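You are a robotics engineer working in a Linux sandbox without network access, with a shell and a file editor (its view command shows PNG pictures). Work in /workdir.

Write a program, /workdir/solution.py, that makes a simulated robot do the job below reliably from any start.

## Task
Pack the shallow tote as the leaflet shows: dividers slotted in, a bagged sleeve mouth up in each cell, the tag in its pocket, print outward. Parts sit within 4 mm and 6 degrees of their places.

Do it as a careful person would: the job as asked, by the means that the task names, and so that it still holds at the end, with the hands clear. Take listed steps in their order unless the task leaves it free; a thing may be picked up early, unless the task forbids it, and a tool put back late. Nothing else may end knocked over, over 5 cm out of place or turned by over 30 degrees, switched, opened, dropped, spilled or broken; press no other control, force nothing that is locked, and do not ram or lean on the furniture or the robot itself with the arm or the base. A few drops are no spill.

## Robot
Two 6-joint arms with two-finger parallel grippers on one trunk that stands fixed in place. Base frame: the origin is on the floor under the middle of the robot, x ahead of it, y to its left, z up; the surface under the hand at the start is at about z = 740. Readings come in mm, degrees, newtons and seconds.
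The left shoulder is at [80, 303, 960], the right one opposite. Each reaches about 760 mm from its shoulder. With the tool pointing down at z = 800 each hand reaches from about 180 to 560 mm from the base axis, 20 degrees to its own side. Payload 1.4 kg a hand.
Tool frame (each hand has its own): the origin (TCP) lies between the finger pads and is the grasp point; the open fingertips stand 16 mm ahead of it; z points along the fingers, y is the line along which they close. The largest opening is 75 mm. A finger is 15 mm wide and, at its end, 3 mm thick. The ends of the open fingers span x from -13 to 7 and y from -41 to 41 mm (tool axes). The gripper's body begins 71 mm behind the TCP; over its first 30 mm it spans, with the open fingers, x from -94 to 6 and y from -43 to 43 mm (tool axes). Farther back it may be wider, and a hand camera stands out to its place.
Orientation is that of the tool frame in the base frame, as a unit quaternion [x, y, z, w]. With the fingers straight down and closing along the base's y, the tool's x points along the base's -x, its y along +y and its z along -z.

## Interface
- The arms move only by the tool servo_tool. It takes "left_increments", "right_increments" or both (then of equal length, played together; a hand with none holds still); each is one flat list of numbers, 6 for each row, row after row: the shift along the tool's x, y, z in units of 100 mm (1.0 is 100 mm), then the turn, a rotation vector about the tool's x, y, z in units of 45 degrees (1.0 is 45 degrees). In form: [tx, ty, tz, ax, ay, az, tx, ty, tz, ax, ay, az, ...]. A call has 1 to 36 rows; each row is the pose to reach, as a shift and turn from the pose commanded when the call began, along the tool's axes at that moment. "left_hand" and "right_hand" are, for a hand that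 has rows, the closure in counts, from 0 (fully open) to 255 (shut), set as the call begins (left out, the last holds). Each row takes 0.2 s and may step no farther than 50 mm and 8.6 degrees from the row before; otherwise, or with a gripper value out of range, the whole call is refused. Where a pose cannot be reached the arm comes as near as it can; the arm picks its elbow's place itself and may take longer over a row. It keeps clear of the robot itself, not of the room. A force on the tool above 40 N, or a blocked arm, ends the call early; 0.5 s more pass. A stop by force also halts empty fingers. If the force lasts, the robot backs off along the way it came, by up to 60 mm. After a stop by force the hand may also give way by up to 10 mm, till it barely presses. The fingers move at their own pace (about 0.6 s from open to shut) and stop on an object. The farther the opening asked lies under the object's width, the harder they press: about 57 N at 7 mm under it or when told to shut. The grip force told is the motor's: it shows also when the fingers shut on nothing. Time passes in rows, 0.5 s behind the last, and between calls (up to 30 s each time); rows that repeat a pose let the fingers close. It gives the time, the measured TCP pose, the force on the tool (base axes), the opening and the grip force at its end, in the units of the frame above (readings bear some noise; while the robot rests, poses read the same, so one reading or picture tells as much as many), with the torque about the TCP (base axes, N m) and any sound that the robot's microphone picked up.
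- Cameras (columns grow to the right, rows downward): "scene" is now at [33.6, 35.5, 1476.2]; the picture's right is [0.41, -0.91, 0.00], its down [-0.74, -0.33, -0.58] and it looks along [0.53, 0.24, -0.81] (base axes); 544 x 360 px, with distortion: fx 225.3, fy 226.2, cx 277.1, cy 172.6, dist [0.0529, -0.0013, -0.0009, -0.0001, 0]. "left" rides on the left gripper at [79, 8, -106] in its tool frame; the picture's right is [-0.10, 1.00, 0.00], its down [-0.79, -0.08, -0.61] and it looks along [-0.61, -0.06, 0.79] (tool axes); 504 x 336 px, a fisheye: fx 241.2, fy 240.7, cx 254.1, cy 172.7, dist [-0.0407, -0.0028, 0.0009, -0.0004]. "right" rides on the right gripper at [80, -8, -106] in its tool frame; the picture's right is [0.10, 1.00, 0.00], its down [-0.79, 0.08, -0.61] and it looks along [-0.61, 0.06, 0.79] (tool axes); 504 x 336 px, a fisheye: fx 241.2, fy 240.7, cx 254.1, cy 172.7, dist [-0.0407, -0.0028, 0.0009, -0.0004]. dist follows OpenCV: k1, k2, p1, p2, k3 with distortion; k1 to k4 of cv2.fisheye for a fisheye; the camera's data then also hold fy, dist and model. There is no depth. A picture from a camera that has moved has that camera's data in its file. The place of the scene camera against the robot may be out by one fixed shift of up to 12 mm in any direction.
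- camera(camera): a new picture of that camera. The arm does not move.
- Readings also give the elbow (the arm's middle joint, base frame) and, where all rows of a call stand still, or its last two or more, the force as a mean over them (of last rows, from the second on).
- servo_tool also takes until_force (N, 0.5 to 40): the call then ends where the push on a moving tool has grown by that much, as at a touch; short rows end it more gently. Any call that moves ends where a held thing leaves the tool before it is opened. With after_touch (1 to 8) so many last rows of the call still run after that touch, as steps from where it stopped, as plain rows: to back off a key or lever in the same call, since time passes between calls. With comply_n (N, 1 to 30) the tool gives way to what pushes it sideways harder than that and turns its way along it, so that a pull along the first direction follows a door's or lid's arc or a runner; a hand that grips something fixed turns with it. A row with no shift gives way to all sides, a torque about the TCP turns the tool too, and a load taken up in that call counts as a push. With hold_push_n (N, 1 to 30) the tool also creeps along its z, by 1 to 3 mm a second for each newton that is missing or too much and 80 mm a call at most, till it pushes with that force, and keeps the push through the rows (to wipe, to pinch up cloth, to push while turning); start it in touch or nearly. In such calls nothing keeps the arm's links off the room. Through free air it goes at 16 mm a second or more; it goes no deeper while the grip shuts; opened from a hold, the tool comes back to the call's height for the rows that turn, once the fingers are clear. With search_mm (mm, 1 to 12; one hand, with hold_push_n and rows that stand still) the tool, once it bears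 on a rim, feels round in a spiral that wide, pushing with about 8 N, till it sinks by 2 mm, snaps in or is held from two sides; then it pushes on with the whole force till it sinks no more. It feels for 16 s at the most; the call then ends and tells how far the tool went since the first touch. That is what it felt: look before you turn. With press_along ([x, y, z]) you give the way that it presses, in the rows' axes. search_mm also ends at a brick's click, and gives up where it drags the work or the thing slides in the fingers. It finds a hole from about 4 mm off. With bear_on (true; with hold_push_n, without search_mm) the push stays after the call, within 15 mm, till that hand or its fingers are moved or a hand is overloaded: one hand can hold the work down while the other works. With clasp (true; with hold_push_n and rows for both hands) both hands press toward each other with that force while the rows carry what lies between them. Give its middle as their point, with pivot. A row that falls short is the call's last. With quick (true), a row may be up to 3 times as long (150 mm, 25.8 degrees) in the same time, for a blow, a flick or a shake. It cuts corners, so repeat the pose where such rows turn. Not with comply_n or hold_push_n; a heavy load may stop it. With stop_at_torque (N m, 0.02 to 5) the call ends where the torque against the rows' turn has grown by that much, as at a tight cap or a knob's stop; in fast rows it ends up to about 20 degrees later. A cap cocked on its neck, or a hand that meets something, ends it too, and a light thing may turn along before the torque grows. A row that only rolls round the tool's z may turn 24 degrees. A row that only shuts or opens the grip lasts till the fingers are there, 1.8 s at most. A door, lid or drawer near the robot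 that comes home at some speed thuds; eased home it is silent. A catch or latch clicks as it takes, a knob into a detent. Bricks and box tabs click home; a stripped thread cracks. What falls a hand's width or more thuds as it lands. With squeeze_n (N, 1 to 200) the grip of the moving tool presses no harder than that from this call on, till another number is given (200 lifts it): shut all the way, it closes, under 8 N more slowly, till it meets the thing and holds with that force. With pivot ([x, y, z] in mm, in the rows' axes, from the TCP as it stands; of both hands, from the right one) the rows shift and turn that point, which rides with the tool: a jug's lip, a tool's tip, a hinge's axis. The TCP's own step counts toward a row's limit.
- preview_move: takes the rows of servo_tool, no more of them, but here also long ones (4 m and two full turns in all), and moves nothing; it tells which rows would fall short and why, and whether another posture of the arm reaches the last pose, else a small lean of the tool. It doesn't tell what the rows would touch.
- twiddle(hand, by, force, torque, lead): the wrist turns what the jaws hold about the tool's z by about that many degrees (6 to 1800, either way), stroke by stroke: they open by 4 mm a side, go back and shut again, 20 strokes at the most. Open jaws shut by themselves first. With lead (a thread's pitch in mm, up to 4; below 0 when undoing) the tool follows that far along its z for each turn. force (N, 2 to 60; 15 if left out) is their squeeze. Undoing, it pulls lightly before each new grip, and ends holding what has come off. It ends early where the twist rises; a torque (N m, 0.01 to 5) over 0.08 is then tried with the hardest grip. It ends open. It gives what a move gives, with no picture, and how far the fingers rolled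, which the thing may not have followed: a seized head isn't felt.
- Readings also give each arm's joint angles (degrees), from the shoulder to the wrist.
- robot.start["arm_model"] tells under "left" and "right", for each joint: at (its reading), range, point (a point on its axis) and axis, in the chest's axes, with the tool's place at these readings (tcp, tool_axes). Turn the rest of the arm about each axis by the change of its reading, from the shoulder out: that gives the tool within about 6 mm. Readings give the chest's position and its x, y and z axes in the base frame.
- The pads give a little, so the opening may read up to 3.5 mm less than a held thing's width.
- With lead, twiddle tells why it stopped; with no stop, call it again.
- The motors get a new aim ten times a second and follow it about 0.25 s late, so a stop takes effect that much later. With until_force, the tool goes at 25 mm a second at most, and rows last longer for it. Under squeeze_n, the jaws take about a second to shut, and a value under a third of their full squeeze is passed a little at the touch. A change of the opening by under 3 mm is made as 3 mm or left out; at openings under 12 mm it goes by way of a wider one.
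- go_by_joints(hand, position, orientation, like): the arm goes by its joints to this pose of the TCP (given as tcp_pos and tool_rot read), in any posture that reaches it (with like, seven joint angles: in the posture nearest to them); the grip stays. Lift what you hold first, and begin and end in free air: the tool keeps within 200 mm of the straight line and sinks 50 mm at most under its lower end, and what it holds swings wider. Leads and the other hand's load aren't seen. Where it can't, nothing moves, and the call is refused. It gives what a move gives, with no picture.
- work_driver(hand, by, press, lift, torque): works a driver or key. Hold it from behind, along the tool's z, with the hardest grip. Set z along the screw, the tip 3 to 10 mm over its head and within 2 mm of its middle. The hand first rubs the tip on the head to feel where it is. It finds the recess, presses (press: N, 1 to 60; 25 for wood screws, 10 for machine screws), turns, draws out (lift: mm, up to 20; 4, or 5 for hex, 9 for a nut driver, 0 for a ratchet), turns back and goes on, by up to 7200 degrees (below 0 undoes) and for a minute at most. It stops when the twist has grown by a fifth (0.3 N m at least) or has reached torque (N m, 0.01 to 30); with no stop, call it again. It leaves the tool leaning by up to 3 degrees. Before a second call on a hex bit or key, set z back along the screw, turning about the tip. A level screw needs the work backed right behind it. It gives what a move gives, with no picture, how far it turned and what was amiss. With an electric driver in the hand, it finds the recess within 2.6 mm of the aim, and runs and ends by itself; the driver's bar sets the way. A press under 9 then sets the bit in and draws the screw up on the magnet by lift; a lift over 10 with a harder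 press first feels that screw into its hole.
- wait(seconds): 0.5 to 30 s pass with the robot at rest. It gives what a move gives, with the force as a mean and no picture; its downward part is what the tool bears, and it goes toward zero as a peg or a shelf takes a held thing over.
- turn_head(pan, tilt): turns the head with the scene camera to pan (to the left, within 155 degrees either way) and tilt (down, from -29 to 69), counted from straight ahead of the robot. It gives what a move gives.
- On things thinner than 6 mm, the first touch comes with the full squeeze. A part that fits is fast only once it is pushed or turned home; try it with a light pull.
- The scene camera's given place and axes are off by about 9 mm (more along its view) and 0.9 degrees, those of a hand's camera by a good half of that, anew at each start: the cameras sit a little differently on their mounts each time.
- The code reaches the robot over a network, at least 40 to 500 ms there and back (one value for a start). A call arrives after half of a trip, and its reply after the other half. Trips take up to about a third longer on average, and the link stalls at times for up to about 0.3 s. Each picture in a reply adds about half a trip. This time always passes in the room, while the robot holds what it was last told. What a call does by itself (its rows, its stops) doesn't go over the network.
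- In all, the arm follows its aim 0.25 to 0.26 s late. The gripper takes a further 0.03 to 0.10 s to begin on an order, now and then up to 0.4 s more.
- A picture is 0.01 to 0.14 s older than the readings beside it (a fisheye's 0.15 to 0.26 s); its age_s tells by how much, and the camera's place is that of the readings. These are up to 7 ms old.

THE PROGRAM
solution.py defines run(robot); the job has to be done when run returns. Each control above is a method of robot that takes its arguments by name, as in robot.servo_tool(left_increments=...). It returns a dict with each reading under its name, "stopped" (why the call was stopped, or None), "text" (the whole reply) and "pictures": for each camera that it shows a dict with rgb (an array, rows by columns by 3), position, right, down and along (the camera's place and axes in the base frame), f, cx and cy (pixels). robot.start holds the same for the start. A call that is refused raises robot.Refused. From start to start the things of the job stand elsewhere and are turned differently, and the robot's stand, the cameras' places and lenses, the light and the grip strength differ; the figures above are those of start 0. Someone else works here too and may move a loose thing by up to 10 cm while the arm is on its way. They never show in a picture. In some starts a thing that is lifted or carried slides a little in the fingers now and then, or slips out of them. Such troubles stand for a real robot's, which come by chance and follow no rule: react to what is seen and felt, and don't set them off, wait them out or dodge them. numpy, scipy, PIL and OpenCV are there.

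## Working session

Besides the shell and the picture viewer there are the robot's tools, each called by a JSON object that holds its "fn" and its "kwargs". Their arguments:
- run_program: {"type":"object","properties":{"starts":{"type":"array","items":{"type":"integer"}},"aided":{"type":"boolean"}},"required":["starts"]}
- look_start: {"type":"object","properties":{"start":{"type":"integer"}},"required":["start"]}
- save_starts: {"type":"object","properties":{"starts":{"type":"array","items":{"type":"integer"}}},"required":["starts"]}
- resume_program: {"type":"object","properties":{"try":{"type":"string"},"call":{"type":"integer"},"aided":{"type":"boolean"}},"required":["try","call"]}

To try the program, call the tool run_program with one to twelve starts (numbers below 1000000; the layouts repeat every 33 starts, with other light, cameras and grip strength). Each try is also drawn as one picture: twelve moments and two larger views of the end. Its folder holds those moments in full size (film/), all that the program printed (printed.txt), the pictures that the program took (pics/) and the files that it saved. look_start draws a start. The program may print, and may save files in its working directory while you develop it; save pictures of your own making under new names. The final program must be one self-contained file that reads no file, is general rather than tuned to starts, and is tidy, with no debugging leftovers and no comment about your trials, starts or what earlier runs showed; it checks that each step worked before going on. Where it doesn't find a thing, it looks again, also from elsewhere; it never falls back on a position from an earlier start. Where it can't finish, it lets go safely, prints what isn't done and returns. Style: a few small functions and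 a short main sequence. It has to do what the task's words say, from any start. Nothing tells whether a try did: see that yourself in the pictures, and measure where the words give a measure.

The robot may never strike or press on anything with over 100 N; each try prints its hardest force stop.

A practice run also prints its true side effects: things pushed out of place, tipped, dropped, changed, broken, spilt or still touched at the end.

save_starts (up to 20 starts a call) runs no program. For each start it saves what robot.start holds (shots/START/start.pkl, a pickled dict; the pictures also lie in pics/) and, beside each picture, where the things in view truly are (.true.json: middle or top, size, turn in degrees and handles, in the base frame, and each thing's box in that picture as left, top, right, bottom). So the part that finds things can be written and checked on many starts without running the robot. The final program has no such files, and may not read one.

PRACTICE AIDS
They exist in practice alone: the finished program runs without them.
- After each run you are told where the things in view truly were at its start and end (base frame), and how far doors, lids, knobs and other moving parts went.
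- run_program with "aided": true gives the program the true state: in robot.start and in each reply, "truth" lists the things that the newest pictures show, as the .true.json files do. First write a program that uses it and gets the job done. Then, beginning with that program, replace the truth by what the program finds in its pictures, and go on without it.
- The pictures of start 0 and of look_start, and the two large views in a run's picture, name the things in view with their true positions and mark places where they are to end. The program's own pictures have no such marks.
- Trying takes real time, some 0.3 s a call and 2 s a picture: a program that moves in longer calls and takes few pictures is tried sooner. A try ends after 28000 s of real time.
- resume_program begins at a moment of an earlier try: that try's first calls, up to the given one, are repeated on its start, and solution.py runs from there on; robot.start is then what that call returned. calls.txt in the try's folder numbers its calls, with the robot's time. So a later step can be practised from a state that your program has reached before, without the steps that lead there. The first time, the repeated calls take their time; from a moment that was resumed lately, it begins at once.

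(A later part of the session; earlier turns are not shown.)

View /tmp/a.png

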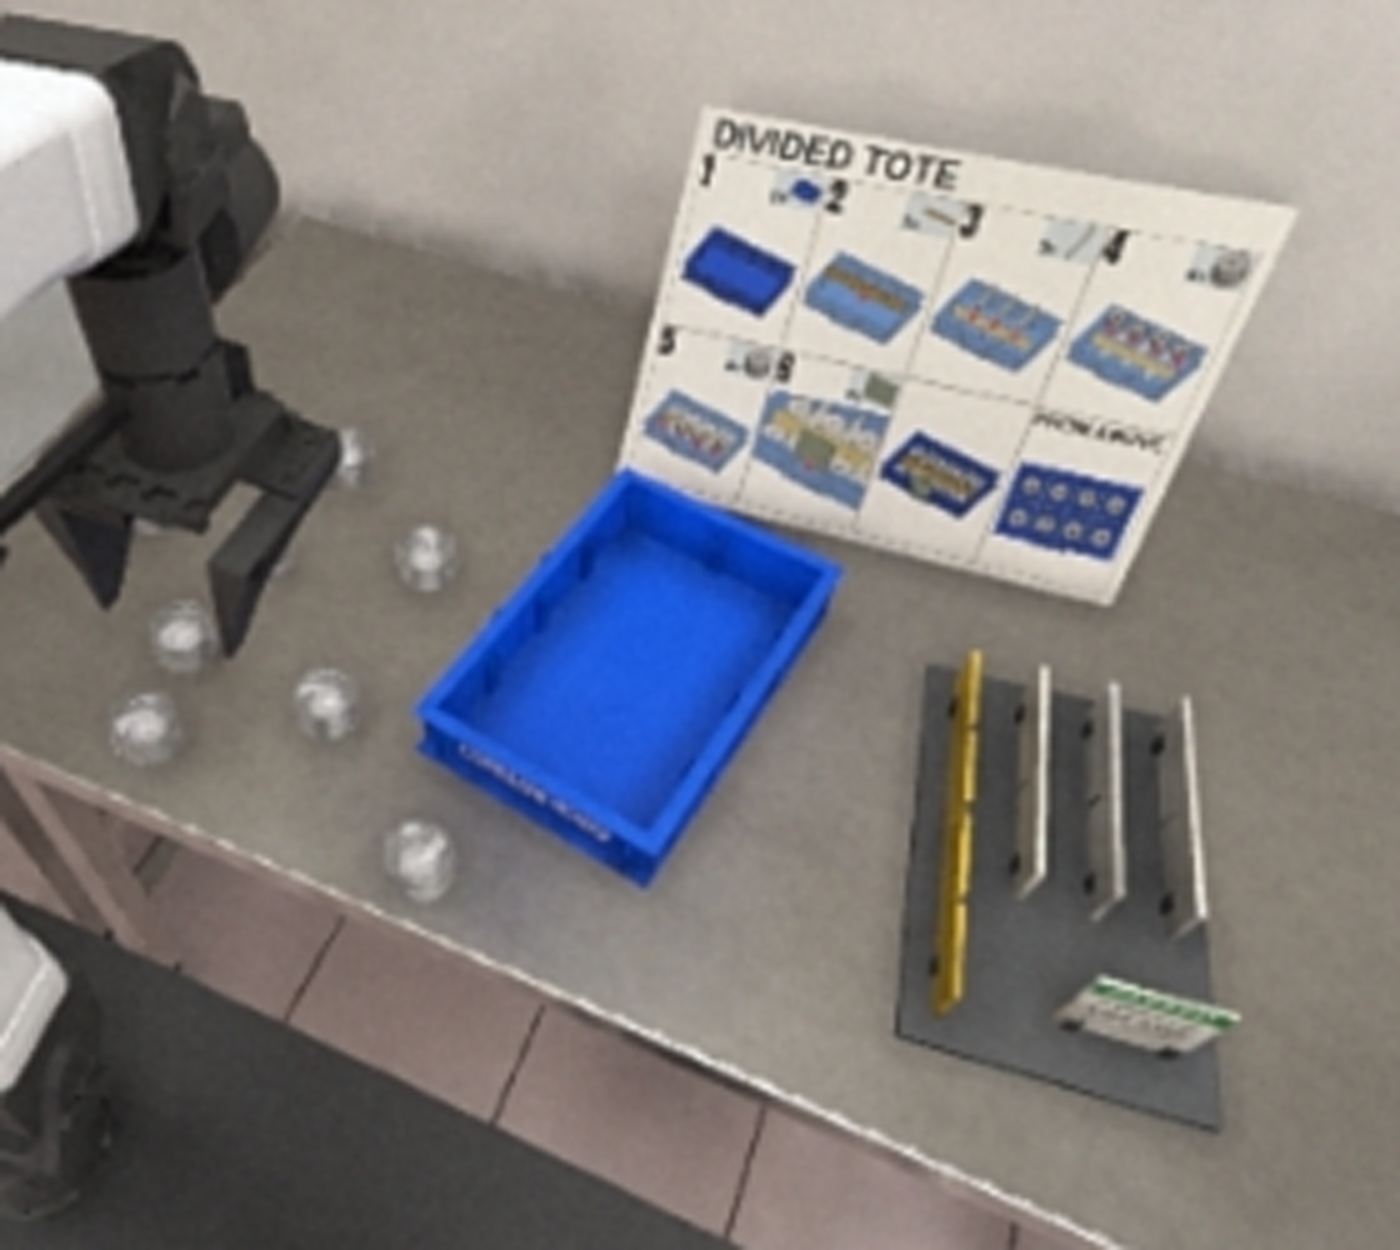

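```bash
cd /workdir; cat > /tmp/lay.py <<'E'
import json,pickle,cv2,numpy as np
for s in range(33):
    th={}
    for c in ['scene','left','right']:
        for t in json.load(open(f'shots/{s}/pics/000_{c}.true.json'))['things']:
            th[(t['name'],tuple(t['centre']))]=t
    d=pickle.load(open(f'shots/{s}/start.pkl','rb'))
    print(s,'L',d['left_tcp_pos'],'R',d['right_tcp_pos'],d['head pan, tilt'],d['chest position'])
    for k,t in th.items():
        if 'sleeve' not in k[0]: print('    ',t['name'],t['centre'],t['size'],t['yaw'],t['tilt'])
    print('     sleeves',[(int(t['centre'][0]),int(t['centre'][1]),int(t['centre'][2]),t['tilt']) for k,t in th.items() if 'sleeve' in k[0]], set(tuple(t['size']) for k,t in th.items() if 'sleeve' in k[0]))
for g in range(3):
    ims=[]
    for s in range(g*12,g*12+12):
        if s<33:
            im=cv2.imread(f'shots/{s}/pics/000_scene.png'); cv2.putText(im,str(s),(5,25),0,1,(0,0,255),2)
        else: im=np.zeros((360,544,3),np.uint8)
        ims.append(im)
    cv2.imwrite(f'/tmp/m{g}.png',np.vstack([np.hstack(ims[i*3:i*3+3]) for i in range(4)]))
E
python3 /tmp/lay.py
```

```text
0 L [293.1, 347.6, 1007.0] R [311.9, -361.2, 966.3] [24.1, 54.4] [0.0, 0.0, 960.1]
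     shallow blue tote [538.0, 149.0, 770.0] [300.0, 208.0, 60.0] 170.0 0
     long divider [503.0, -108.0, 768.0] [274.0, 4.0, 40.0] 8.0 0
     cross divider [559.0, -148.0, 768.0] [174.0, 4.0, 40.0] 8.0 0
     cross divider [565.0, -196.0, 768.0] [174.0, 4.0, 40.0] 8.0 0
     cross divider [572.0, -243.0, 768.0] [174.0, 4.0, 40.0] 8.0 0
     green tote tag [403.0, -229.0, 783.0] [74.0, 3.0, 70.0] -82.0 0
     divider stand [510.0, -179.0, 753.0] [190.0, 305.0, 26.0] -82.0 0
     sleeves [(574, 343, 755, 0), (411, 347, 755, 0), (525, 475, 755, 0), (335, 460, 755, 0), (419, 482, 755, 0), (649, 459, 755, 0), (530, 586, 755, 0), (322, 224, 755, 0)] {(48.0, 48.0, 30.0)}
1 L [316.3, 237.9, 969.5] R [259.3, -89.4, 1004.0] [3.7, 62.6] [0.2, 0.0, 960.0]
     shallow blue tote [337.0, 40.0, 770.0] [300.0, 208.0, 60.0] -95.0 0
     long divider [428.0, -224.0, 768.0] [274.0, 4.0, 40.0] -10.0 0
     cross divider [470.0, -280.0, 768.0] [174.0, 4.0, 40.0] -10.0 0
     cross divider [462.0, -327.0, 768.0] [174.0, 4.0, 40.0] -10.0 0
     cross divider [454.0, -375.0, 768.0] [174.0, 4.0, 40.0] -10.0 0
     green tote tag [297.0, -311.0, 783.0] [74.0, 3.0, 70.0] -100.0 0
     divider stand [414.0, -295.0, 753.0] [190.0, 305.0, 26.0] -100.0 0
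     sleeves [(583, 453, 755, 0), (407, 279, 755, 0), (477, 534, 755, 0), (574, 165, 755, 0), (307, 291, 755, 0), (276, 398, 755, 0), (572, 78, 755, 0), (575, 282, 755, 0)] {(48.0, 48.0, 30.0)}
2 L [219.6, 507.5, 968.7] R [294.5, -413.7, 967.5] [6.9, 58.4] [0.2, -0.2, 960.0]
     shallow blue tote [509.0, 57.0, 770.0] [300.0, 208.0, 60.0] -13.0 0
     long divider [521.0, -133.0, 768.0] [274.0, 4.0, 40.0] -6.0 0
     cross divider [566.0, -186.0, 768.0] [174.0, 4.0, 40.0] -6.0 0
     cross divider [561.0, -234.0, 768.0] [174.0, 4.0, 40.0] -6.0 0
     cross divider [556.0, -281.0, 768.0] [174.0, 4.0, 40.0] -6.0 0
     green tote tag [396.0, -228.0, 783.0] [74.0, 3.0, 70.0] -96.0 0
     divider stand [511.0, -204.0, 753.0] [190.0, 305.0, 26.0] -96.0 0
     sleeves [(425, 351, 755, 0), (614, 304, 755, 0), (442, 435, 755, 0), (488, 267, 755, 0), (476, 533, 755, 0), (668, 523, 755, 0), (702, 246, 755, 0), (566, 408, 755, 0)] {(48.0, 48.0, 30.0)}
3 L [335.2, 212.3, 968.7] R [294.8, -411.5, 964.4] [13.5, 54.0] [0.1, 0.0, 960.0]
     shallow blue tote [448.0, 141.0, 770.0] [300.0, 208.0, 60.0] -91.0 0
     long divider [456.0, -104.0, 768.0] [274.0, 4.0, 40.0] 5.0 0
     cross divider [510.0, -148.0, 768.0] [174.0, 4.0, 40.0] 5.0 0
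     cross divider [514.0, -196.0, 768.0] [174.0, 4.0, 40.0] 5.0 0
     cross divider [518.0, -243.0, 768.0] [174.0, 4.0, 40.0] 5.0 0
     green tote tag [350.0, -220.0, 783.0] [74.0, 3.0, 70.0] -85.0 0
     yellow grease tin [365.0, -695.0, 755.0] [50.0, 50.0, 30.0] -100.0 0
     divider stand [460.0, -176.0, 753.0] [190.0, 305.0, 26.0] -85.0 0
     sleeves [(300, 192, 755, 0), (321, 597, 755, 0), (367, 403, 755, 0), (453, 343, 755, 0), (483, 672, 755, 0), (259, 400, 755, 0), (608, 71, 755, 0), (524, 424, 755, 0)] {(48.0, 48.0, 30.0)}
4 L [336.9, 371.9, 968.1] R [272.5, 12.9, 967.8] [15.5, 60.2] [0.1, -0.0, 960.0]
     shallow blue tote [408.0, 139.0, 770.0] [300.0, 208.0, 60.0] -93.0 0
     long divider [378.0, -92.0, 768.0] [274.0, 4.0, 40.0] 14.0 0
     cross divider [437.0, -127.0, 768.0] [174.0, 4.0, 40.0] 14.0 0
     cross divider [449.0, -173.0, 768.0] [174.0, 4.0, 40.0] 14.0 0
     cross divider [460.0, -220.0, 768.0] [174.0, 4.0, 40.0] 14.0 0
     green tote tag [291.0, -223.0, 783.0] [74.0, 3.0, 70.0] -76.0 0
     divider stand [392.0, -162.0, 753.0] [190.0, 305.0, 26.0] -76.0 0
     tote leaflet [723.0, 232.0, 873.0] [420.0, 193.0, 265.0] -89.0 0
     sleeves [(250, 561, 755, 0), (455, 579, 755, 0), (373, 476, 755, 0), (251, 120, 755, 0), (552, 489, 755, 0), (297, 377, 755, 0), (464, 370, 755, 0), (551, 348, 755, 0)] {(48.0, 48.0, 30.0)}
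5 L [308.8, 129.4, 969.8] R [265.4, -457.0, 967.4] [7.5, 54.5] [-0.1, -0.0, 959.8]
     shallow blue tote [508.0, -46.0, 770.0] [300.0, 208.0, 60.0] 6.0 0
     long divider [514.0, -237.0, 768.0] [274.0, 4.0, 40.0] 9.0 0
     cross divider [570.0, -277.0, 768.0] [174.0, 4.0, 40.0] 9.0 0
     cross divider [577.0, -325.0, 768.0] [174.0, 4.0, 40.0] 9.0 0
     cross divider [584.0, -372.0, 768.0] [174.0, 4.0, 40.0] 9.0 0
     green tote tag [416.0, -360.0, 783.0] [74.0, 3.0, 70.0] -81.0 0
     divider stand [522.0, -309.0, 753.0] [190.0, 305.0, 26.0] -81.0 0
     sleeves [(629, 154, 755, 0), (408, 317, 755, 0), (312, 299, 755, 0), (525, 177, 755, 0), (339, 506, 755, 0), (396, 415, 755, 0), (348, 161, 755, 0), (522, 371, 755, 0)] {(48.0, 48.0, 30.0)}
6 L [268.3, 290.4, 998.6] R [269.8, -47.8, 968.8] [22.7, 63.3] [-0.1, -0.0, 959.8]
     shallow blue tote [425.0, 125.0, 770.0] [300.0, 208.0, 60.0] 94.0 0
     long divider [409.0, -128.0, 768.0] [274.0, 4.0, 40.0] -5.0 0
     cross divider [455.0, -180.0, 768.0] [174.0, 4.0, 40.0] -5.0 0
     cross divider [450.0, -228.0, 768.0] [174.0, 4.0, 40.0] -5.0 0
     cross divider [446.0, -275.0, 768.0] [174.0, 4.0, 40.0] -5.0 0
     green tote tag [285.0, -224.0, 783.0] [74.0, 3.0, 70.0] -95.0 0
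     divider stand [400.0, -199.0, 753.0] [190.0, 305.0, 26.0] -95.0 0
     tote leaflet [656.0, 183.0, 873.0] [420.0, 193.0, 265.0] -88.0 0
     sleeves [(262, 99, 755, 0), (194, 497, 755, 0), (236, 400, 755, 0), (360, 335, 755, 0), (366, 469, 755, 0), (277, 479, 755, 0), (207, 248, 755, 0), (219, 592, 755, 0)] {(48.0, 48.0, 30.0)}
7 L [310.1, 133.6, 968.5] R [274.8, -441.5, 964.3] [-8.5, 61.6] [0.1, -0.2, 960.1]
     shallow blue tote [477.0, -46.0, 770.0] [300.0, 208.0, 60.0] -92.0 0
     long divider [458.0, -291.0, 768.0] [274.0, 4.0, 40.0] -16.0 0
     cross divider [492.0, -352.0, 768.0] [174.0, 4.0, 40.0] -16.0 0
     cross divider [479.0, -398.0, 768.0] [174.0, 4.0, 40.0] -16.0 0
     cross divider [465.0, -444.0, 768.0] [174.0, 4.0, 40.0] -16.0 0
     green tote tag [317.0, -361.0, 783.0] [74.0, 3.0, 70.0] -106.0 0
     divider stand [435.0, -360.0, 753.0] [190.0, 305.0, 26.0] -106.0 0
     sleeves [(455, 356, 755, 0), (287, 82, 755, 0), (424, 173, 755, 0), (323, 176, 755, 0), (702, 244, 755, 0), (594, 188, 755, 0), (516, 230, 755, 0), (327, 319, 755, 0)] {(48.0, 48.0, 30.0)}
8 L [188.8, 530.2, 991.3] R [272.3, -6.4, 968.0] [25.0, 60.8] [0.1, -0.1, 960.0]
     shallow blue tote [401.0, 100.0, 770.0] [300.0, 208.0, 60.0] -90.0 0
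     long divider [431.0, -128.0, 768.0] [274.0, 4.0, 40.0] -13.0 0
     cross divider [469.0, -186.0, 768.0] [174.0, 4.0, 40.0] -13.0 0
     cross divider [458.0, -233.0, 768.0] [174.0, 4.0, 40.0] -13.0 0
     cross divider [446.0, -280.0, 768.0] [174.0, 4.0, 40.0] -13.0 0
     green tote tag [294.0, -205.0, 783.0] [74.0, 3.0, 70.0] -103.0 0
     divider stand [412.0, -198.0, 753.0] [190.0, 305.0, 26.0] -103.0 0
     sleeves [(268, 329, 755, 0), (248, 60, 755, 0), (408, 345, 755, 0), (546, 427, 755, 0), (335, 455, 755, 0), (535, 504, 755, 0), (544, 312, 755, 0), (252, 605, 755, 0)] {(48.0, 48.0, 30.0)}
9 L [346.6, 189.7, 968.7] R [261.5, -462.5, 1004.8] [-0.5, 61.3] [-0.2, -0.1, 959.9]
     shallow blue tote [411.0, -116.0, 770.0] [300.0, 208.0, 60.0] -93.0 0
     long divider [413.0, -316.0, 768.0] [274.0, 4.0, 40.0] 2.0 0
     cross divider [465.0, -362.0, 768.0] [174.0, 4.0, 40.0] 2.0 0
     cross divider [466.0, -410.0, 768.0] [174.0, 4.0, 40.0] 2.0 0
     cross divider [468.0, -458.0, 768.0] [174.0, 4.0, 40.0] 2.0 0
     green tote tag [302.0, -427.0, 783.0] [74.0, 3.0, 70.0] -88.0 0
     divider stand [413.0, -388.0, 753.0] [190.0, 305.0, 26.0] -88.0 0
     sleeves [(446, 437, 755, 0), (232, 15, 755, 0), (275, 240, 755, 0), (366, 123, 755, 0), (357, 279, 755, 0), (469, 276, 755, 0), (540, 89, 755, 0), (258, 93, 755, 0)] {(48.0, 48.0, 30.0)}
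10 L [306.7, 243.4, 1014.2] R [292.4, -407.5, 991.2] [11.0, 57.7] [-0.2, -0.2, 960.1]
     shallow blue tote [555.0, 49.0, 770.0] [300.0, 208.0, 60.0] 95.0 0
     long divider [547.0, -225.0, 768.0] [274.0, 4.0, 40.0] -7.0 0
     cross divider [591.0, -279.0, 768.0] [174.0, 4.0, 40.0] -7.0 0
     cross divider [585.0, -327.0, 768.0] [174.0, 4.0, 40.0] -7.0 0
     cross divider [579.0, -374.0, 768.0] [174.0, 4.0, 40.0] -7.0 0
     green tote tag [420.0, -317.0, 783.0] [74.0, 3.0, 70.0] -97.0 0
     divider stand [536.0, -296.0, 753.0] [190.0, 305.0, 26.0] -97.0 0
     sleeves [(400, 264, 755, 0), (381, 92, 755, 0), (321, 367, 755, 0), (568, 294, 755, 0), (450, 396, 755, 0), (362, 523, 755, 0), (351, 451, 755, 0), (637, 381, 755, 0)] {(48.0, 48.0, 30.0)}
11 L [290.6, 266.2, 968.2] R [294.5, -412.9, 965.2] [12.0, 59.6] [-0.0, -0.0, 960.0]
     shallow blue tote [451.0, 150.0, 770.0] [300.0, 208.0, 60.0] -90.0 0
     long divider [450.0, -134.0, 768.0] [274.0, 4.0, 40.0] 18.0 0
     cross divider [513.0, -164.0, 768.0] [174.0, 4.0, 40.0] 18.0 0
     cross divider [528.0, -209.0, 768.0] [174.0, 4.0, 40.0] 18.0 0
     cross divider [543.0, -255.0, 768.0] [174.0, 4.0, 40.0] 18.0 0
     green tote tag [375.0, -272.0, 783.0] [74.0, 3.0, 70.0] -72.0 0
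     divider stand [471.0, -203.0, 753.0] [190.0, 305.0, 26.0] -72.0 0
     yellow grease tin [365.0, -695.0, 755.0] [50.0, 50.0, 30.0] -100.0 0
     sleeves [(646, 301, 755, 0), (476, 402, 755, 0), (632, 520, 755, 0), (281, 186, 755, 0), (369, 356, 755, 0), (323, 583, 755, 0), (608, 149, 755, 0), (495, 497, 755, 0)] {(48.0, 48.0, 30.0)}
12 L [318.5, 382.2, 969.5] R [310.0, -364.4, 966.8] [9.5, 59.8] [0.1, 0.1, 959.9]
     shallow blue tote [469.0, 78.0, 770.0] [300.0, 208.0, 60.0] -168.0 0
     long divider [450.0, -128.0, 768.0] [274.0, 4.0, 40.0] -11.0 0
     cross divider [490.0, -185.0, 768.0] [174.0, 4.0, 40.0] -11.0 0
     cross divider [481.0, -232.0, 768.0] [174.0, 4.0, 40.0] -11.0 0
     cross divider [472.0, -279.0, 768.0] [174.0, 4.0, 40.0] -11.0 0
     green tote tag [317.0, -212.0, 783.0] [74.0, 3.0, 70.0] -101.0 0
     divider stand [434.0, -199.0, 753.0] [190.0, 305.0, 26.0] -101.0 0
     yellow grease tin [365.0, -695.0, 755.0] [50.0, 50.0, 30.0] -100.0 0
     sleeves [(358, 306, 755, 0), (553, 467, 755, 0), (397, 661, 755, 0), (292, 537, 755, 0), (424, 475, 755, 0), (549, 316, 755, 0), (274, 319, 755, 0), (442, 365, 755, 0)] {(48.0, 48.0, 30.0)}
13 L [294.1, 157.9, 1017.5] R [315.2, -100.8, 969.3] [-5.8, 61.0] [0.0, -0.1, 960.0]
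     shallow blue tote [513.0, -11.0, 770.0] [300.0, 208.0, 60.0] 65.0 0
     long divider [467.0, -247.0, 768.0] [274.0, 4.0, 40.0] -1.0 0
     cross divider [516.0, -296.0, 768.0] [174.0, 4.0, 40.0] -1.0 0
     cross divider [516.0, -344.0, 768.0] [174.0, 4.0, 40.0] -1.0 0
     cross divider [515.0, -392.0, 768.0] [174.0, 4.0, 40.0] -1.0 0
     green tote tag [351.0, -353.0, 783.0] [74.0, 3.0, 70.0] -91.0 0
     divider stand [464.0, -319.0, 753.0] [190.0, 305.0, 26.0] -91.0 0
     sleeves [(396, 260, 755, 0), (433, 373, 755, 0), (310, 193, 755, 0), (323, 308, 755, 0), (658, 264, 755, 0), (479, 243, 755, 0), (572, 216, 755, 0), (633, 367, 755, 0)] {(48.0, 48.0, 30.0)}
14 L [254.0, 474.7, 968.3] R [268.7, -454.0, 996.9] [-2.9, 54.3] [-0.1, 0.0, 959.9]
     shallow blue tote [535.0, -31.0, 770.0] [300.0, 208.0, 60.0] 88.0 0
     long divider [487.0, -279.0, 768.0] [274.0, 4.0, 40.0] 21.0 0
     cross divider [551.0, -306.0, 768.0] [174.0, 4.0, 40.0] 21.0 0
     cross divider [568.0, -351.0, 768.0] [174.0, 4.0, 40.0] 21.0 0
     cross divider [585.0, -396.0, 768.0] [174.0, 4.0, 40.0] 21.0 0
     green tote tag [418.0, -420.0, 783.0] [74.0, 3.0, 70.0] -69.0 0
     divider stand [511.0, -348.0, 753.0] [190.0, 305.0, 26.0] -69.0 0
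     sleeves [(366, 129, 755, 0), (440, 281, 755, 0), (634, 306, 755, 0), (353, -47, 755, 0), (685, 395, 755, 0), (526, 302, 755, 0), (399, 461, 755, 0), (449, 190, 755, 0)] {(48.0, 48.0, 30.0)}
15 L [313.2, 243.0, 969.6] R [290.5, -423.9, 968.4] [7.0, 61.1] [0.1, -0.1, 959.9]
     shallow blue tote [339.0, -46.0, 770.0] [300.0, 208.0, 60.0] -79.0 0
     long divider [482.0, -262.0, 768.0] [274.0, 4.0, 40.0] 0.0 0
     cross divider [531.0, -311.0, 768.0] [174.0, 4.0, 40.0] 0.0 0
     cross divider [531.0, -359.0, 768.0] [174.0, 4.0, 40.0] 0.0 0
     cross divider [530.0, -407.0, 768.0] [174.0, 4.0, 40.0] 0.0 0
     green tote tag [366.0, -369.0, 783.0] [74.0, 3.0, 70.0] -90.0 0
     divider stand [479.0, -334.0, 753.0] [190.0, 305.0, 26.0] -90.0 0
     sleeves [(492, 474, 755, 0), (243, 388, 755, 0), (293, 535, 755, 0), (570, 278, 755, 0), (418, 335, 755, 0), (537, 171, 755, 0), (233, 202, 755, 0), (419, 201, 755, 0)] {(48.0, 48.0, 30.0)}
16 L [319.4, 234.9, 1010.1] R [284.8, -425.6, 966.8] [1.1, 58.8] [-0.1, -0.0, 960.0]
     shallow blue tote [539.0, -44.0, 770.0] [300.0, 208.0, 60.0] -6.0 0
     long divider [456.0, -271.0, 768.0] [274.0, 4.0, 40.0] 12.0 0
     cross divider [515.0, -307.0, 768.0] [174.0, 4.0, 40.0] 12.0 0
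     cross divider [525.0, -354.0, 768.0] [174.0, 4.0, 40.0] 12.0 0
     cross divider [535.0, -401.0, 768.0] [174.0, 4.0, 40.0] 12.0 0
     green tote tag [365.0, -399.0, 783.0] [74.0, 3.0, 70.0] -78.0 0
     divider stand [468.0, -342.0, 753.0] [190.0, 305.0, 26.0] -78.0 0
     sleeves [(459, 260, 755, 0), (402, 175, 755, 0), (340, 271, 755, 0), (380, 361, 755, 0), (665, 198, 755, 0), (381, 459, 755, 0), (493, 348, 755, 0), (629, 411, 755, 0)] {(48.0, 48.0, 30.0)}
17 L [219.3, 508.1, 996.9] R [293.0, -409.8, 966.9] [6.5, 62.6] [0.1, -0.1, 960.0]
     shallow blue tote [432.0, 53.0, 770.0] [300.0, 208.0, 60.0] -90.0 0
     long divider [433.0, -197.0, 768.0] [274.0, 4.0, 40.0] 14.0 0
     cross divider [493.0, -231.0, 768.0] [174.0, 4.0, 40.0] 14.0 0
     cross divider [505.0, -277.0, 768.0] [174.0, 4.0, 40.0] 14.0 0
     cross divider [517.0, -324.0, 768.0] [174.0, 4.0, 40.0] 14.0 0
     green tote tag [348.0, -329.0, 783.0] [74.0, 3.0, 70.0] -76.0 0
     divider stand [448.0, -267.0, 753.0] [190.0, 305.0, 26.0] -76.0 0
     yellow grease tin [365.0, -795.0, 755.0] [50.0, 50.0, 30.0] -100.0 0
     sleeves [(485, 397, 755, 0), (394, 295, 755, 0), (294, 524, 755, 0), (257, 371, 755, 0), (282, 134, 755, 0), (597, 266, 755, 0), (615, 78, 755, 0), (386, 568, 755, 0)] {(48.0, 48.0, 30.0)}
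18 L [243.8, 485.2, 1005.2] R [278.5, -440.9, 1011.9] [7.9, 58.8] [0.1, -0.1, 959.9]
     shallow blue tote [467.0, -85.0, 770.0] [300.0, 208.0, 60.0] -16.0 0
     long divider [474.0, -288.0, 768.0] [274.0, 4.0, 40.0] -7.0 0
     cross divider [517.0, -342.0, 768.0] [174.0, 4.0, 40.0] -7.0 0
     cross divider [511.0, -390.0, 768.0] [174.0, 4.0, 40.0] -7.0 0
     cross divider [504.0, -437.0, 768.0] [174.0, 4.0, 40.0] -7.0 0
     green tote tag [346.0, -379.0, 783.0] [74.0, 3.0, 70.0] -97.0 0
     divider stand [462.0, -359.0, 753.0] [190.0, 305.0, 26.0] -97.0 0
     sleeves [(534, 493, 755, 0), (397, 309, 755, 0), (291, 132, 755, 0), (469, 208, 755, 0), (532, 381, 755, 0), (378, 475, 755, 0), (628, 196, 755, 0), (414, 114, 755, 0)] {(48.0, 48.0, 30.0)}
19 L [275.5, 325.9, 969.1] R [312.5, -358.9, 966.8] [26.7, 65.4] [-0.0, -0.1, 960.0]
     shallow blue tote [342.0, 149.0, 770.0] [300.0, 208.0, 60.0] 94.0 0
     long divider [453.0, -122.0, 768.0] [274.0, 4.0, 40.0] -3.0 0
     cross divider [501.0, -173.0, 768.0] [174.0, 4.0, 40.0] -3.0 0
     cross divider [498.0, -221.0, 768.0] [174.0, 4.0, 40.0] -3.0 0
     cross divider [495.0, -269.0, 768.0] [174.0, 4.0, 40.0] -3.0 0
     green tote tag [333.0, -223.0, 783.0] [74.0, 3.0, 70.0] -93.0 0
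     divider stand [447.0, -194.0, 753.0] [190.0, 305.0, 26.0] -93.0 0
     yellow grease tin [315.0, -745.0, 755.0] [50.0, 50.0, 30.0] -100.0 0
     sleeves [(423, 360, 755, 0), (309, 378, 755, 0), (521, 500, 755, 0), (265, 600, 755, 0), (427, 554, 755, 0), (296, 462, 755, 0), (557, 129, 755, 0), (621, 345, 755, 0)] {(48.0, 48.0, 30.0)}
20 L [333.6, 211.2, 991.8] R [275.3, -447.5, 967.6] [-2.8, 58.4] [0.0, -0.1, 960.1]
     shallow blue tote [491.0, -47.0, 770.0] [300.0, 208.0, 60.0] -5.0 0
     long divider [502.0, -307.0, 768.0] [274.0, 4.0, 40.0] 12.0 0
     cross divider [561.0, -344.0, 768.0] [174.0, 4.0, 40.0] 12.0 0
     cross divider [570.0, -391.0, 768.0] [174.0, 4.0, 40.0] 12.0 0
     cross divider [580.0, -438.0, 768.0] [174.0, 4.0, 40.0] 12.0 0
     green tote tag [411.0, -435.0, 783.0] [74.0, 3.0, 70.0] -78.0 0
     divider stand [514.0, -378.0, 753.0] [190.0, 305.0, 26.0] -78.0 0
     sleeves [(427, 124, 755, 0), (336, 300, 755, 0), (426, 425, 755, 0), (302, 412, 755, 0), (503, 225, 755, 0), (571, 340, 755, 0), (600, 204, 755, 0), (419, 240, 755, 0)] {(48.0, 48.0, 30.0)}
21 L [345.0, 198.2, 967.6] R [266.9, -60.7, 968.4] [9.2, 60.1] [-0.0, 0.0, 959.9]
     shallow blue tote [469.0, 45.0, 770.0] [300.0, 208.0, 60.0] -95.0 0
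     long divider [439.0, -223.0, 768.0] [274.0, 4.0, 40.0] -10.0 0
     cross divider [480.0, -279.0, 768.0] [174.0, 4.0, 40.0] -10.0 0
     cross divider [472.0, -326.0, 768.0] [174.0, 4.0, 40.0] -10.0 0
     cross divider [464.0, -373.0, 768.0] [174.0, 4.0, 40.0] -10.0 0
     green tote tag [308.0, -308.0, 783.0] [74.0, 3.0, 70.0] -100.0 0
     divider stand [424.0, -293.0, 753.0] [190.0, 305.0, 26.0] -100.0 0
     sleeves [(552, 257, 755, 0), (623, 516, 755, 0), (403, 305, 755, 0), (295, 137, 755, 0), (281, 249, 755, 0), (445, 462, 755, 0), (636, 248, 755, 0), (299, 376, 755, 0)] {(48.0, 48.0, 30.0)}
22 L [310.6, 248.0, 1006.5] R [293.5, -410.5, 966.0] [4.9, 58.8] [0.0, 0.0, 959.8]
     shallow blue tote [545.0, 109.0, 770.0] [300.0, 208.0, 60.0] -85.0 0
     long divider [492.0, -175.0, 768.0] [274.0, 4.0, 40.0] 27.0 0
     cross divider [558.0, -195.0, 768.0] [174.0, 4.0, 40.0] 27.0 0
     cross divider [580.0, -238.0, 768.0] [174.0, 4.0, 40.0] 27.0 0
     cross divider [601.0, -280.0, 768.0] [174.0, 4.0, 40.0] 27.0 0
     green tote tag [437.0, -322.0, 783.0] [74.0, 3.0, 70.0] -63.0 0
     divider stand [522.0, -240.0, 753.0] [190.0, 305.0, 26.0] -63.0 0
     yellow grease tin [415.0, -745.0, 755.0] [50.0, 50.0, 30.0] -100.0 0
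     sleeves [(655, 414, 755, 0), (429, 332, 755, 0), (298, 366, 755, 0), (717, 287, 755, 0), (633, 528, 755, 0), (343, 491, 755, 0), (362, 166, 755, 0), (338, 279, 755, 0)] {(48.0, 48.0, 30.0)}
23 L [322.9, 365.4, 1007.0] R [314.7, -348.7, 963.9] [17.1, 61.4] [0.0, -0.0, 959.8]
     shallow blue tote [379.0, 154.0, 770.0] [300.0, 208.0, 60.0] 179.0 0
     long divider [462.0, -77.0, 768.0] [274.0, 4.0, 40.0] -29.0 0
     cross divider [483.0, -143.0, 768.0] [174.0, 4.0, 40.0] -29.0 0
     cross divider [460.0, -185.0, 768.0] [174.0, 4.0, 40.0] -29.0 0
     cross divider [437.0, -227.0, 768.0] [174.0, 4.0, 40.0] -29.0 0
     green tote tag [310.0, -116.0, 783.0] [74.0, 3.0, 70.0] -119.0 0
     divider stand [425.0, -139.0, 753.0] [190.0, 305.0, 26.0] -119.0 0
     yellow grease tin [315.0, -745.0, 755.0] [50.0, 50.0, 30.0] -100.0 0
     sleeves [(236, 405, 755, 0), (337, 346, 755, 0), (303, 636, 755, 0), (240, 307, 755, 0), (541, 314, 755, 0), (430, 394, 755, 0), (511, 407, 755, 0), (423, 476, 755, 0)] {(48.0, 48.0, 30.0)}
24 L [298.6, 150.7, 989.1] R [270.9, -450.6, 1023.7] [1.5, 61.8] [0.1, -0.1, 960.0]
     shallow blue tote [412.0, -23.0, 770.0] [300.0, 208.0, 60.0] -89.0 0
     long divider [423.0, -308.0, 768.0] [274.0, 4.0, 40.0] 11.0 0
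     cross divider [481.0, -346.0, 768.0] [174.0, 4.0, 40.0] 11.0 0
     cross divider [490.0, -393.0, 768.0] [174.0, 4.0, 40.0] 11.0 0
     cross divider [499.0, -440.0, 768.0] [174.0, 4.0, 40.0] 11.0 0
     green tote tag [330.0, -434.0, 783.0] [74.0, 3.0, 70.0] -79.0 0
     divider stand [434.0, -379.0, 753.0] [190.0, 305.0, 26.0] -79.0 0
     sleeves [(292, 419, 755, 0), (217, 242, 755, 0), (256, 139, 755, 0), (228, -65, 755, 0), (590, 270, 755, 0), (403, 213, 755, 0), (486, 230, 755, 0), (584, -99, 755, 0)] {(48.0, 48.0, 30.0)}
25 L [200.1, 524.6, 967.9] R [302.7, -388.5, 992.8] [11.2, 64.8] [0.1, -0.1, 959.9]
     shallow blue tote [431.0, 37.0, 770.0] [300.0, 208.0, 60.0] -172.0 0
     long divider [504.0, -167.0, 768.0] [274.0, 4.0, 40.0] 0.0 0
     cross divider [553.0, -215.0, 768.0] [174.0, 4.0, 40.0] 0.0 0
     cross divider [553.0, -263.0, 768.0] [174.0, 4.0, 40.0] 0.0 0
     cross divider [553.0, -311.0, 768.0] [174.0, 4.0, 40.0] 0.0 0
     green tote tag [388.0, -273.0, 783.0] [74.0, 3.0, 70.0] -90.0 0
     divider stand [501.0, -239.0, 753.0] [190.0, 305.0, 26.0] -90.0 0
     yellow grease tin [365.0, -745.0, 755.0] [50.0, 50.0, 30.0] -100.0 0
     sleeves [(490, 472, 755, 0), (470, 237, 755, 0), (466, 394, 755, 0), (350, 240, 755, 0), (318, 623, 755, 0), (606, 275, 755, 0), (364, 376, 755, 0), (582, 441, 755, 0)] {(48.0, 48.0, 30.0)}
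26 L [328.9, 221.0, 968.9] R [309.4, -116.2, 969.3] [8.9, 60.0] [-0.1, 0.0, 960.2]
     shallow blue tote [460.0, -5.0, 770.0] [300.0, 208.0, 60.0] -19.0 0
     long divider [444.0, -217.0, 768.0] [274.0, 4.0, 40.0] -9.0 0
     cross divider [486.0, -272.0, 768.0] [174.0, 4.0, 40.0] -9.0 0
     cross divider [478.0, -320.0, 768.0] [174.0, 4.0, 40.0] -9.0 0
     cross divider [471.0, -367.0, 768.0] [174.0, 4.0, 40.0] -9.0 0
     green tote tag [314.0, -305.0, 783.0] [74.0, 3.0, 70.0] -99.0 0
     divider stand [430.0, -288.0, 753.0] [190.0, 305.0, 26.0] -99.0 0
     sleeves [(476, 294, 755, 0), (360, 268, 755, 0), (603, 379, 755, 0), (569, 290, 755, 0), (398, 409, 755, 0), (306, 496, 755, 0), (467, 200, 755, 0), (517, 457, 755, 0)] {(48.0, 48.0, 30.0)}
27 L [312.1, 244.2, 1022.7] R [303.0, -388.2, 967.1] [15.1, 62.0] [-0.0, 0.0, 960.0]
     shallow blue tote [496.0, 30.0, 770.0] [300.0, 208.0, 60.0] 117.0 0
     long divider [483.0, -218.0, 768.0] [274.0, 4.0, 40.0] -5.0 0
     cross divider [528.0, -270.0, 768.0] [174.0, 4.0, 40.0] -5.0 0
     cross divider [524.0, -318.0, 768.0] [174.0, 4.0, 40.0] -5.0 0
     cross divider [519.0, -366.0, 768.0] [174.0, 4.0, 40.0] -5.0 0
     green tote tag [358.0, -314.0, 783.0] [74.0, 3.0, 70.0] -95.0 0
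     divider stand [474.0, -289.0, 753.0] [190.0, 305.0, 26.0] -95.0 0
     sleeves [(484, 588, 755, 0), (440, 387, 755, 0), (504, 298, 755, 0), (316, 411, 755, 0), (714, 460, 755, 0), (629, 398, 755, 0), (631, 277, 755, 0), (390, 520, 755, 0)] {(48.0, 48.0, 30.0)}
28 L [342.1, 197.5, 969.6] R [308.7, -127.6, 969.6] [-0.7, 56.0] [0.1, 0.0, 960.0]
     shallow blue tote [515.0, -13.0, 770.0] [300.0, 208.0, 60.0] 79.0 0
     long divider [453.0, -252.0, 768.0] [274.0, 4.0, 40.0] -10.0 0
     cross divider [494.0, -308.0, 768.0] [174.0, 4.0, 40.0] -10.0 0
     cross divider [486.0, -355.0, 768.0] [174.0, 4.0, 40.0] -10.0 0
     cross divider [478.0, -403.0, 768.0] [174.0, 4.0, 40.0] -10.0 0
     green tote tag [322.0, -338.0, 783.0] [74.0, 3.0, 70.0] -100.0 0
     divider stand [438.0, -323.0, 753.0] [190.0, 305.0, 26.0] -100.0 0
     sleeves [(339, 60, 755, 0), (440, 242, 755, 0), (377, 359, 755, 0), (527, 331, 755, 0), (295, 245, 755, 0), (338, 471, 755, 0), (525, 202, 755, 0), (329, 163, 755, 0)] {(48.0, 48.0, 30.0)}
29 L [355.8, 225.6, 969.8] R [280.7, -430.0, 966.3] [-1.5, 58.8] [-0.1, 0.0, 960.1]
     shallow blue tote [483.0, -48.0, 770.0] [300.0, 208.0, 60.0] -149.0 0
     long divider [463.0, -280.0, 768.0] [274.0, 4.0, 40.0] 10.0 0
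     cross divider [521.0, -318.0, 768.0] [174.0, 4.0, 40.0] 10.0 0
     cross divider [530.0, -365.0, 768.0] [174.0, 4.0, 40.0] 10.0 0
     cross divider [538.0, -412.0, 768.0] [174.0, 4.0, 40.0] 10.0 0
     green tote tag [369.0, -406.0, 783.0] [74.0, 3.0, 70.0] -80.0 0
     divider stand [474.0, -351.0, 753.0] [190.0, 305.0, 26.0] -80.0 0
     sleeves [(489, 214, 755, 0), (562, 491, 755, 0), (455, 411, 755, 0), (341, 395, 755, 0), (424, 318, 755, 0), (507, 333, 755, 0), (583, 298, 755, 0), (586, 179, 755, 0)] {(48.0, 48.0, 30.0)}
30 L [264.6, 356.3, 969.0] R [310.3, -361.8, 966.8] [14.2, 65.3] [0.2, -0.1, 960.0]
     shallow blue tote [449.0, 134.0, 770.0] [300.0, 208.0, 60.0] -55.0 0
     long divider [425.0, -129.0, 768.0] [274.0, 4.0, 40.0] 3.0 0
     cross divider [478.0, -174.0, 768.0] [174.0, 4.0, 40.0] 3.0 0
     cross divider [480.0, -222.0, 768.0] [174.0, 4.0, 40.0] 3.0 0
     cross divider [483.0, -270.0, 768.0] [174.0, 4.0, 40.0] 3.0 0
     green tote tag [316.0, -243.0, 783.0] [74.0, 3.0, 70.0] -87.0 0
     divider stand [427.0, -201.0, 753.0] [190.0, 305.0, 26.0] -87.0 0
     yellow grease tin [365.0, -695.0, 755.0] [50.0, 50.0, 30.0] -100.0 0
     sleeves [(601, 596, 755, 0), (370, 532, 755, 0), (341, 638, 755, 0), (385, 393, 755, 0), (468, 499, 755, 0), (273, 409, 755, 0), (633, 405, 755, 0), (536, 397, 755, 0)] {(48.0, 48.0, 30.0)}
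31 L [277.5, 380.0, 1024.3] R [272.5, 25.2, 969.7] [17.6, 61.5] [-0.2, -0.1, 960.1]
     shallow blue tote [401.0, 166.0, 770.0] [300.0, 208.0, 60.0] 162.0 0
     long divider [389.0, -89.0, 768.0] [274.0, 4.0, 40.0] -11.0 0
     cross divider [429.0, -146.0, 768.0] [174.0, 4.0, 40.0] -11.0 0
     cross divider [419.0, -193.0, 768.0] [174.0, 4.0, 40.0] -11.0 0
     cross divider [410.0, -240.0, 768.0] [174.0, 4.0, 40.0] -11.0 0
     green tote tag [255.0, -171.0, 783.0] [74.0, 3.0, 70.0] -101.0 0
     divider stand [372.0, -159.0, 753.0] [190.0, 305.0, 26.0] -101.0 0
     sleeves [(271, 397, 755, 0), (264, 491, 755, 0), (343, 614, 755, 0), (385, 420, 755, 0), (429, 670, 755, 0), (435, 572, 755, 0), (545, 485, 755, 0), (576, 595, 755, 0)] {(48.0, 48.0, 30.0)}
32 L [237.3, 495.0, 968.4] R [318.6, -102.0, 969.3] [3.7, 53.0] [-0.1, -0.0, 960.0]
     shallow blue tote [565.0, 29.0, 770.0] [300.0, 208.0, 60.0] -102.0 0
     long divider [528.0, -223.0, 768.0] [274.0, 4.0, 40.0] 5.0 0
     cross divider [582.0, -267.0, 768.0] [174.0, 4.0, 40.0] 5.0 0
     cross divider [586.0, -315.0, 768.0] [174.0, 4.0, 40.0] 5.0 0
     cross divider [589.0, -363.0, 768.0] [174.0, 4.0, 40.0] 5.0 0
     green tote tag [422.0, -339.0, 783.0] [74.0, 3.0, 70.0] -85.0 0
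     divider stand [531.0, -295.0, 753.0] [190.0, 305.0, 26.0] -85.0 0
     sleeves [(528, 280, 755, 0), (382, 377, 755, 0), (434, 554, 755, 0), (634, 256, 755, 0), (452, 272, 755, 0), (665, 534, 755, 0), (383, 181, 755, 0), (552, 423, 755, 0)] {(48.0, 48.0, 30.0)}
```

View /tmp/m0.png

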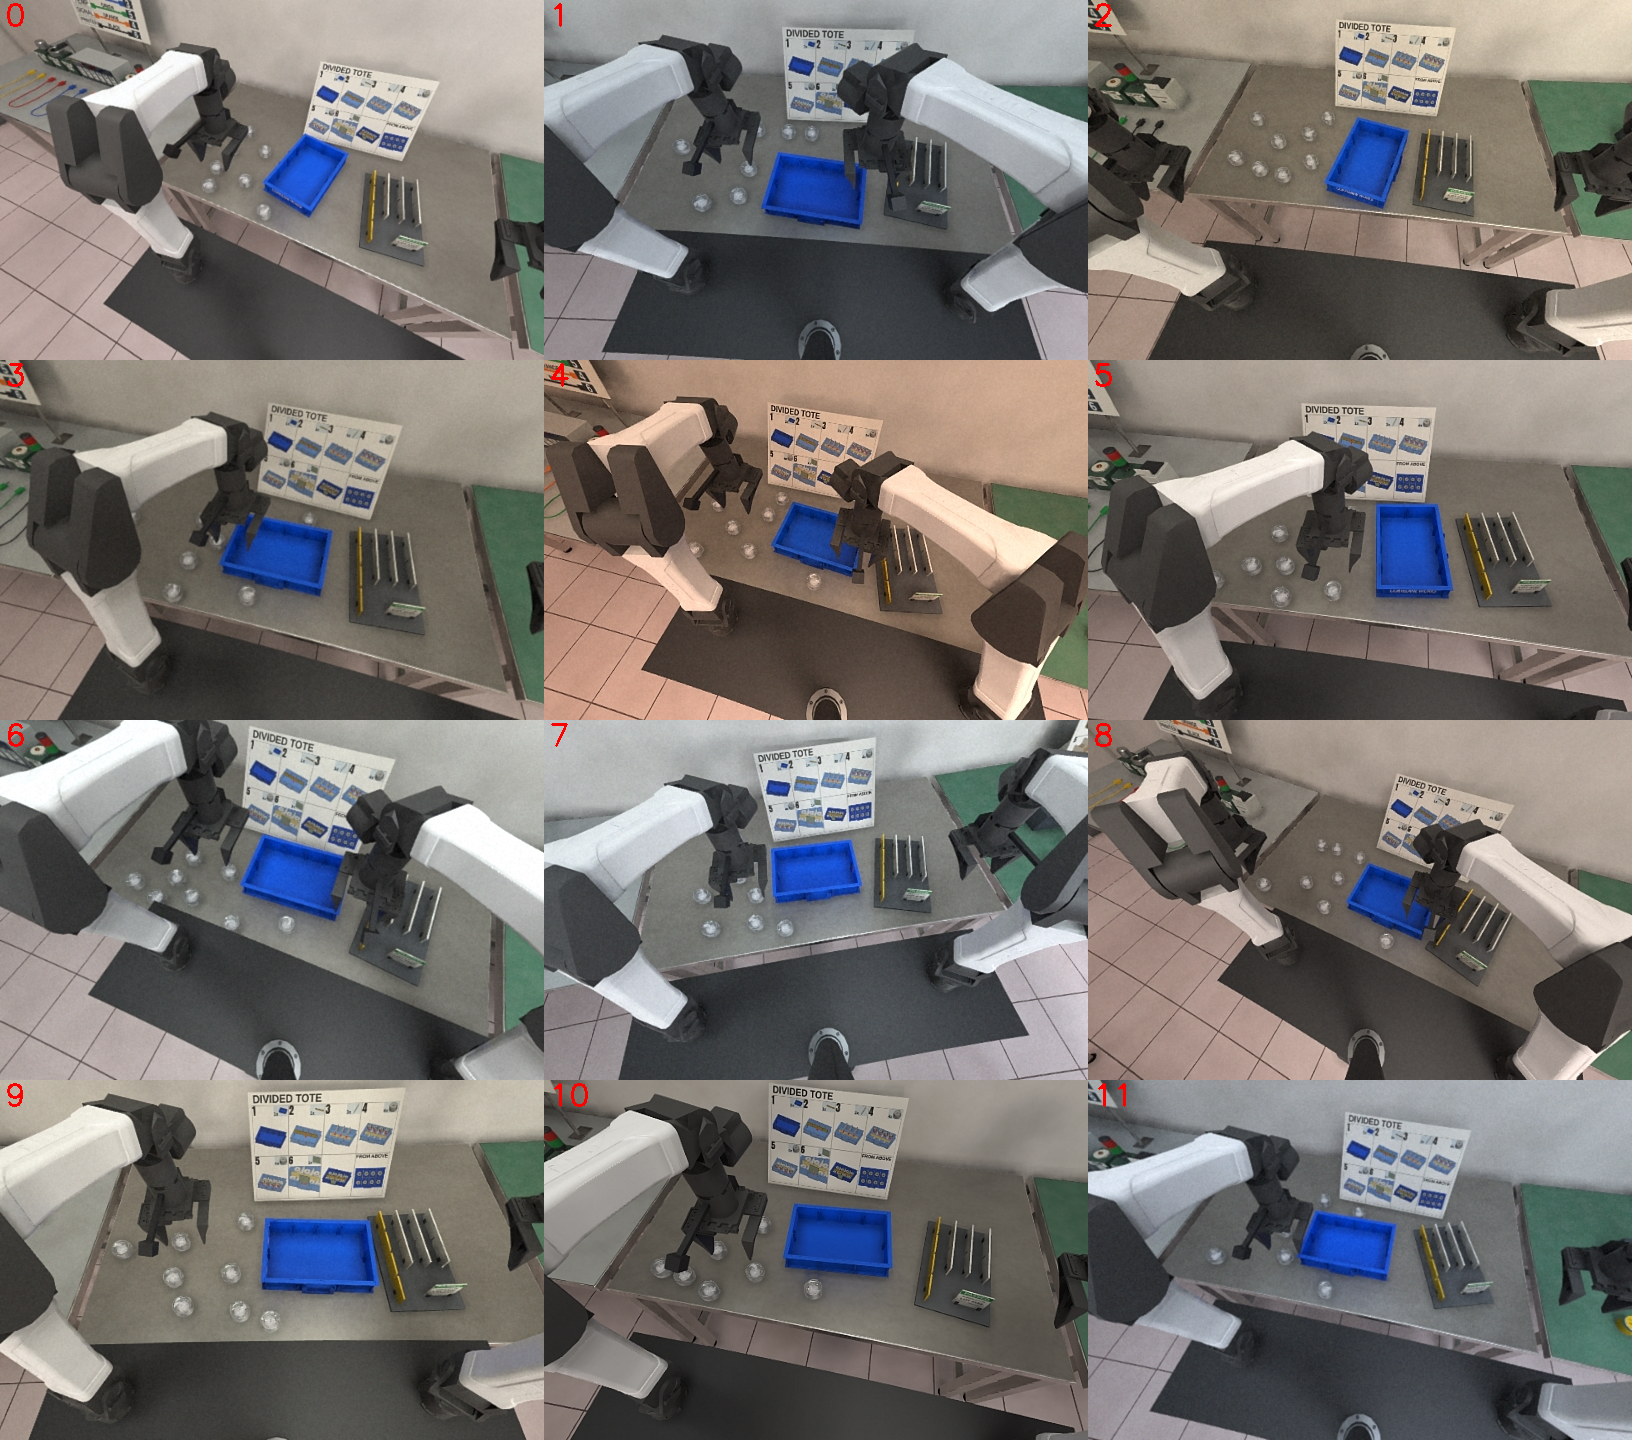

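```bash
mkdir -p /workdir/dev; cd /workdir; cat > dev/base0.py <<'E'
import numpy as np, cv2, pickle, os, time
from scipy.spatial.transform import Rotation as Rot

def pose(p, R):
    T=np.eye(4); T[:3,:3]=R; T[:3,3]=p; return T
def down(yaw=0., pitch=0., roll=0.):
    # pitch>0: fingers lean forward (away from camera side)
    return (Rot.from_euler('z',yaw,degrees=True)*Rot.from_euler('y',-pitch,degrees=True)*Rot.from_euler('x',roll,degrees=True)).as_matrix()@np.diag([-1.,1,-1])
def read(r,h):
    return pose(r[h+'_tcp_pos'],Rot.from_quat(r[h+'_tool_rot']).as_matrix())
class Arm:
    def __init__(s,robot,h):
        s.robot=robot; s.h=h; s.r=robot.start; s.cmd=read(s.r,h)
    def rows(s,T,step=40.,turn=7.,hold=1):
        D=np.linalg.inv(s.cmd)@T
        rv=Rot.from_matrix(D[:3,:3]).as_rotvec(degrees=True)
        n=max(1,int(np.ceil(max(np.linalg.norm(D[:3,3])/step,np.linalg.norm(rv)/turn))))
        out=[np.r_[D[:3,3]*k/n/100,rv*k/n/45] for k in range(1,n+1)]
        return out+[out[-1]]*hold
    def go(s,T,step=40.,turn=7.,hold=1,grip=None,**kw):
        rows=s.rows(T,step,turn,hold)
        if len(rows)>36:
            r=rows[29]
            s.go(s.cmd@pose(r[:3]*100,Rot.from_rotvec(r[3:]*45,degrees=True).as_matrix()),step*1.01,turn*1.01,0,grip)
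            return s.go(T,step,turn,hold,grip,**kw)
        a={s.h+'_increments':[float(x) for x in np.ravel(rows)]}
        if grip is not None: a[s.h+'_hand']=int(grip)
        s.r=s.robot.servo_tool(**a,**kw)
        s.cmd=T.copy()
        E=np.linalg.inv(T)@read(s.r,s.h)
        print(s.h,'go',T[:3,3].round(1),'err',(read(s.r,s.h)[:3,3]-T[:3,3]).round(1),Rot.from_matrix(E[:3,:3]).as_rotvec(degrees=True).round(1),'F',s.r[s.h+'_ft_force'],'w',s.r[s.h+'_gripper_width'],s.r['stopped'],list(s.r.get('pictures',{})))
        return s.r
N=[0]
def snap(robot,cam,tag=''):
    r=robot.camera(camera=cam)
    pickle.dump(r,open('snap%03d_%s_%s.pkl'%(N[0],cam,tag),'wb')); N[0]+=1
    return r
E
cat dev/base0.py > solution.py; cat >> solution.py <<'E'
def run(robot):
    print(os.getcwd(), os.listdir('.'), os.path.exists('/workdir/dev'))
    L=Arm(robot,'left'); R=Arm(robot,'right')
    r=L.go(pose([250,450,1000],down()))
    print(r['text']); print(r.keys())
    r=snap(robot,'scene'); print(r['text'], r.keys())
    R.go(pose([411,-116,950],down())); snap(robot,'right','tote')
    R.go(pose([350,-116,880],down())); snap(robot,'right','tote')
    R.go(pose([300,-116,830],down())); snap(robot,'right','tote')
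    R.go(pose([420,-116,830],down(0,-10))); snap(robot,'right','tote')
    R.go(pose([411,-116,860],down(90))); snap(robot,'right','tote')
    R.go(pose([411,-60,830],down(90))); snap(robot,'right','tote')
    R.go(pose([411,-116,900],down(0)));
    R.go(pose([500,-116,900],down(0,45))); snap(robot,'right','leaf')
    R.go(pose([540,-200,900],down(0,45))); snap(robot,'right','leaf')
    R.go(pose([540,0,900],down(0,45))); snap(robot,'right','leaf')
    R.go(pose([413,-388,920],down(0))); snap(robot,'right','stand')
    R.go(pose([280,-420,860],down(0))); snap(robot,'right','stand')
    R.go(pose([413,-388,860],down(70))); snap(robot,'right','stand')
    R.go(pose([413,-388,860],down(-70))); snap(robot,'right','stand')
    L.go(pose([357,279,850],down(0))); snap(robot,'left','sl')
    L.go(pose([357,279,790],down(0))); snap(robot,'left','sl')
    L.go(pose([380,279,820],down(0,-25))); snap(robot,'left','sl')
    print(robot.preview_move(left_increments=[-5,0,0,0,0,0]))
E
```

```text
(no output)
```

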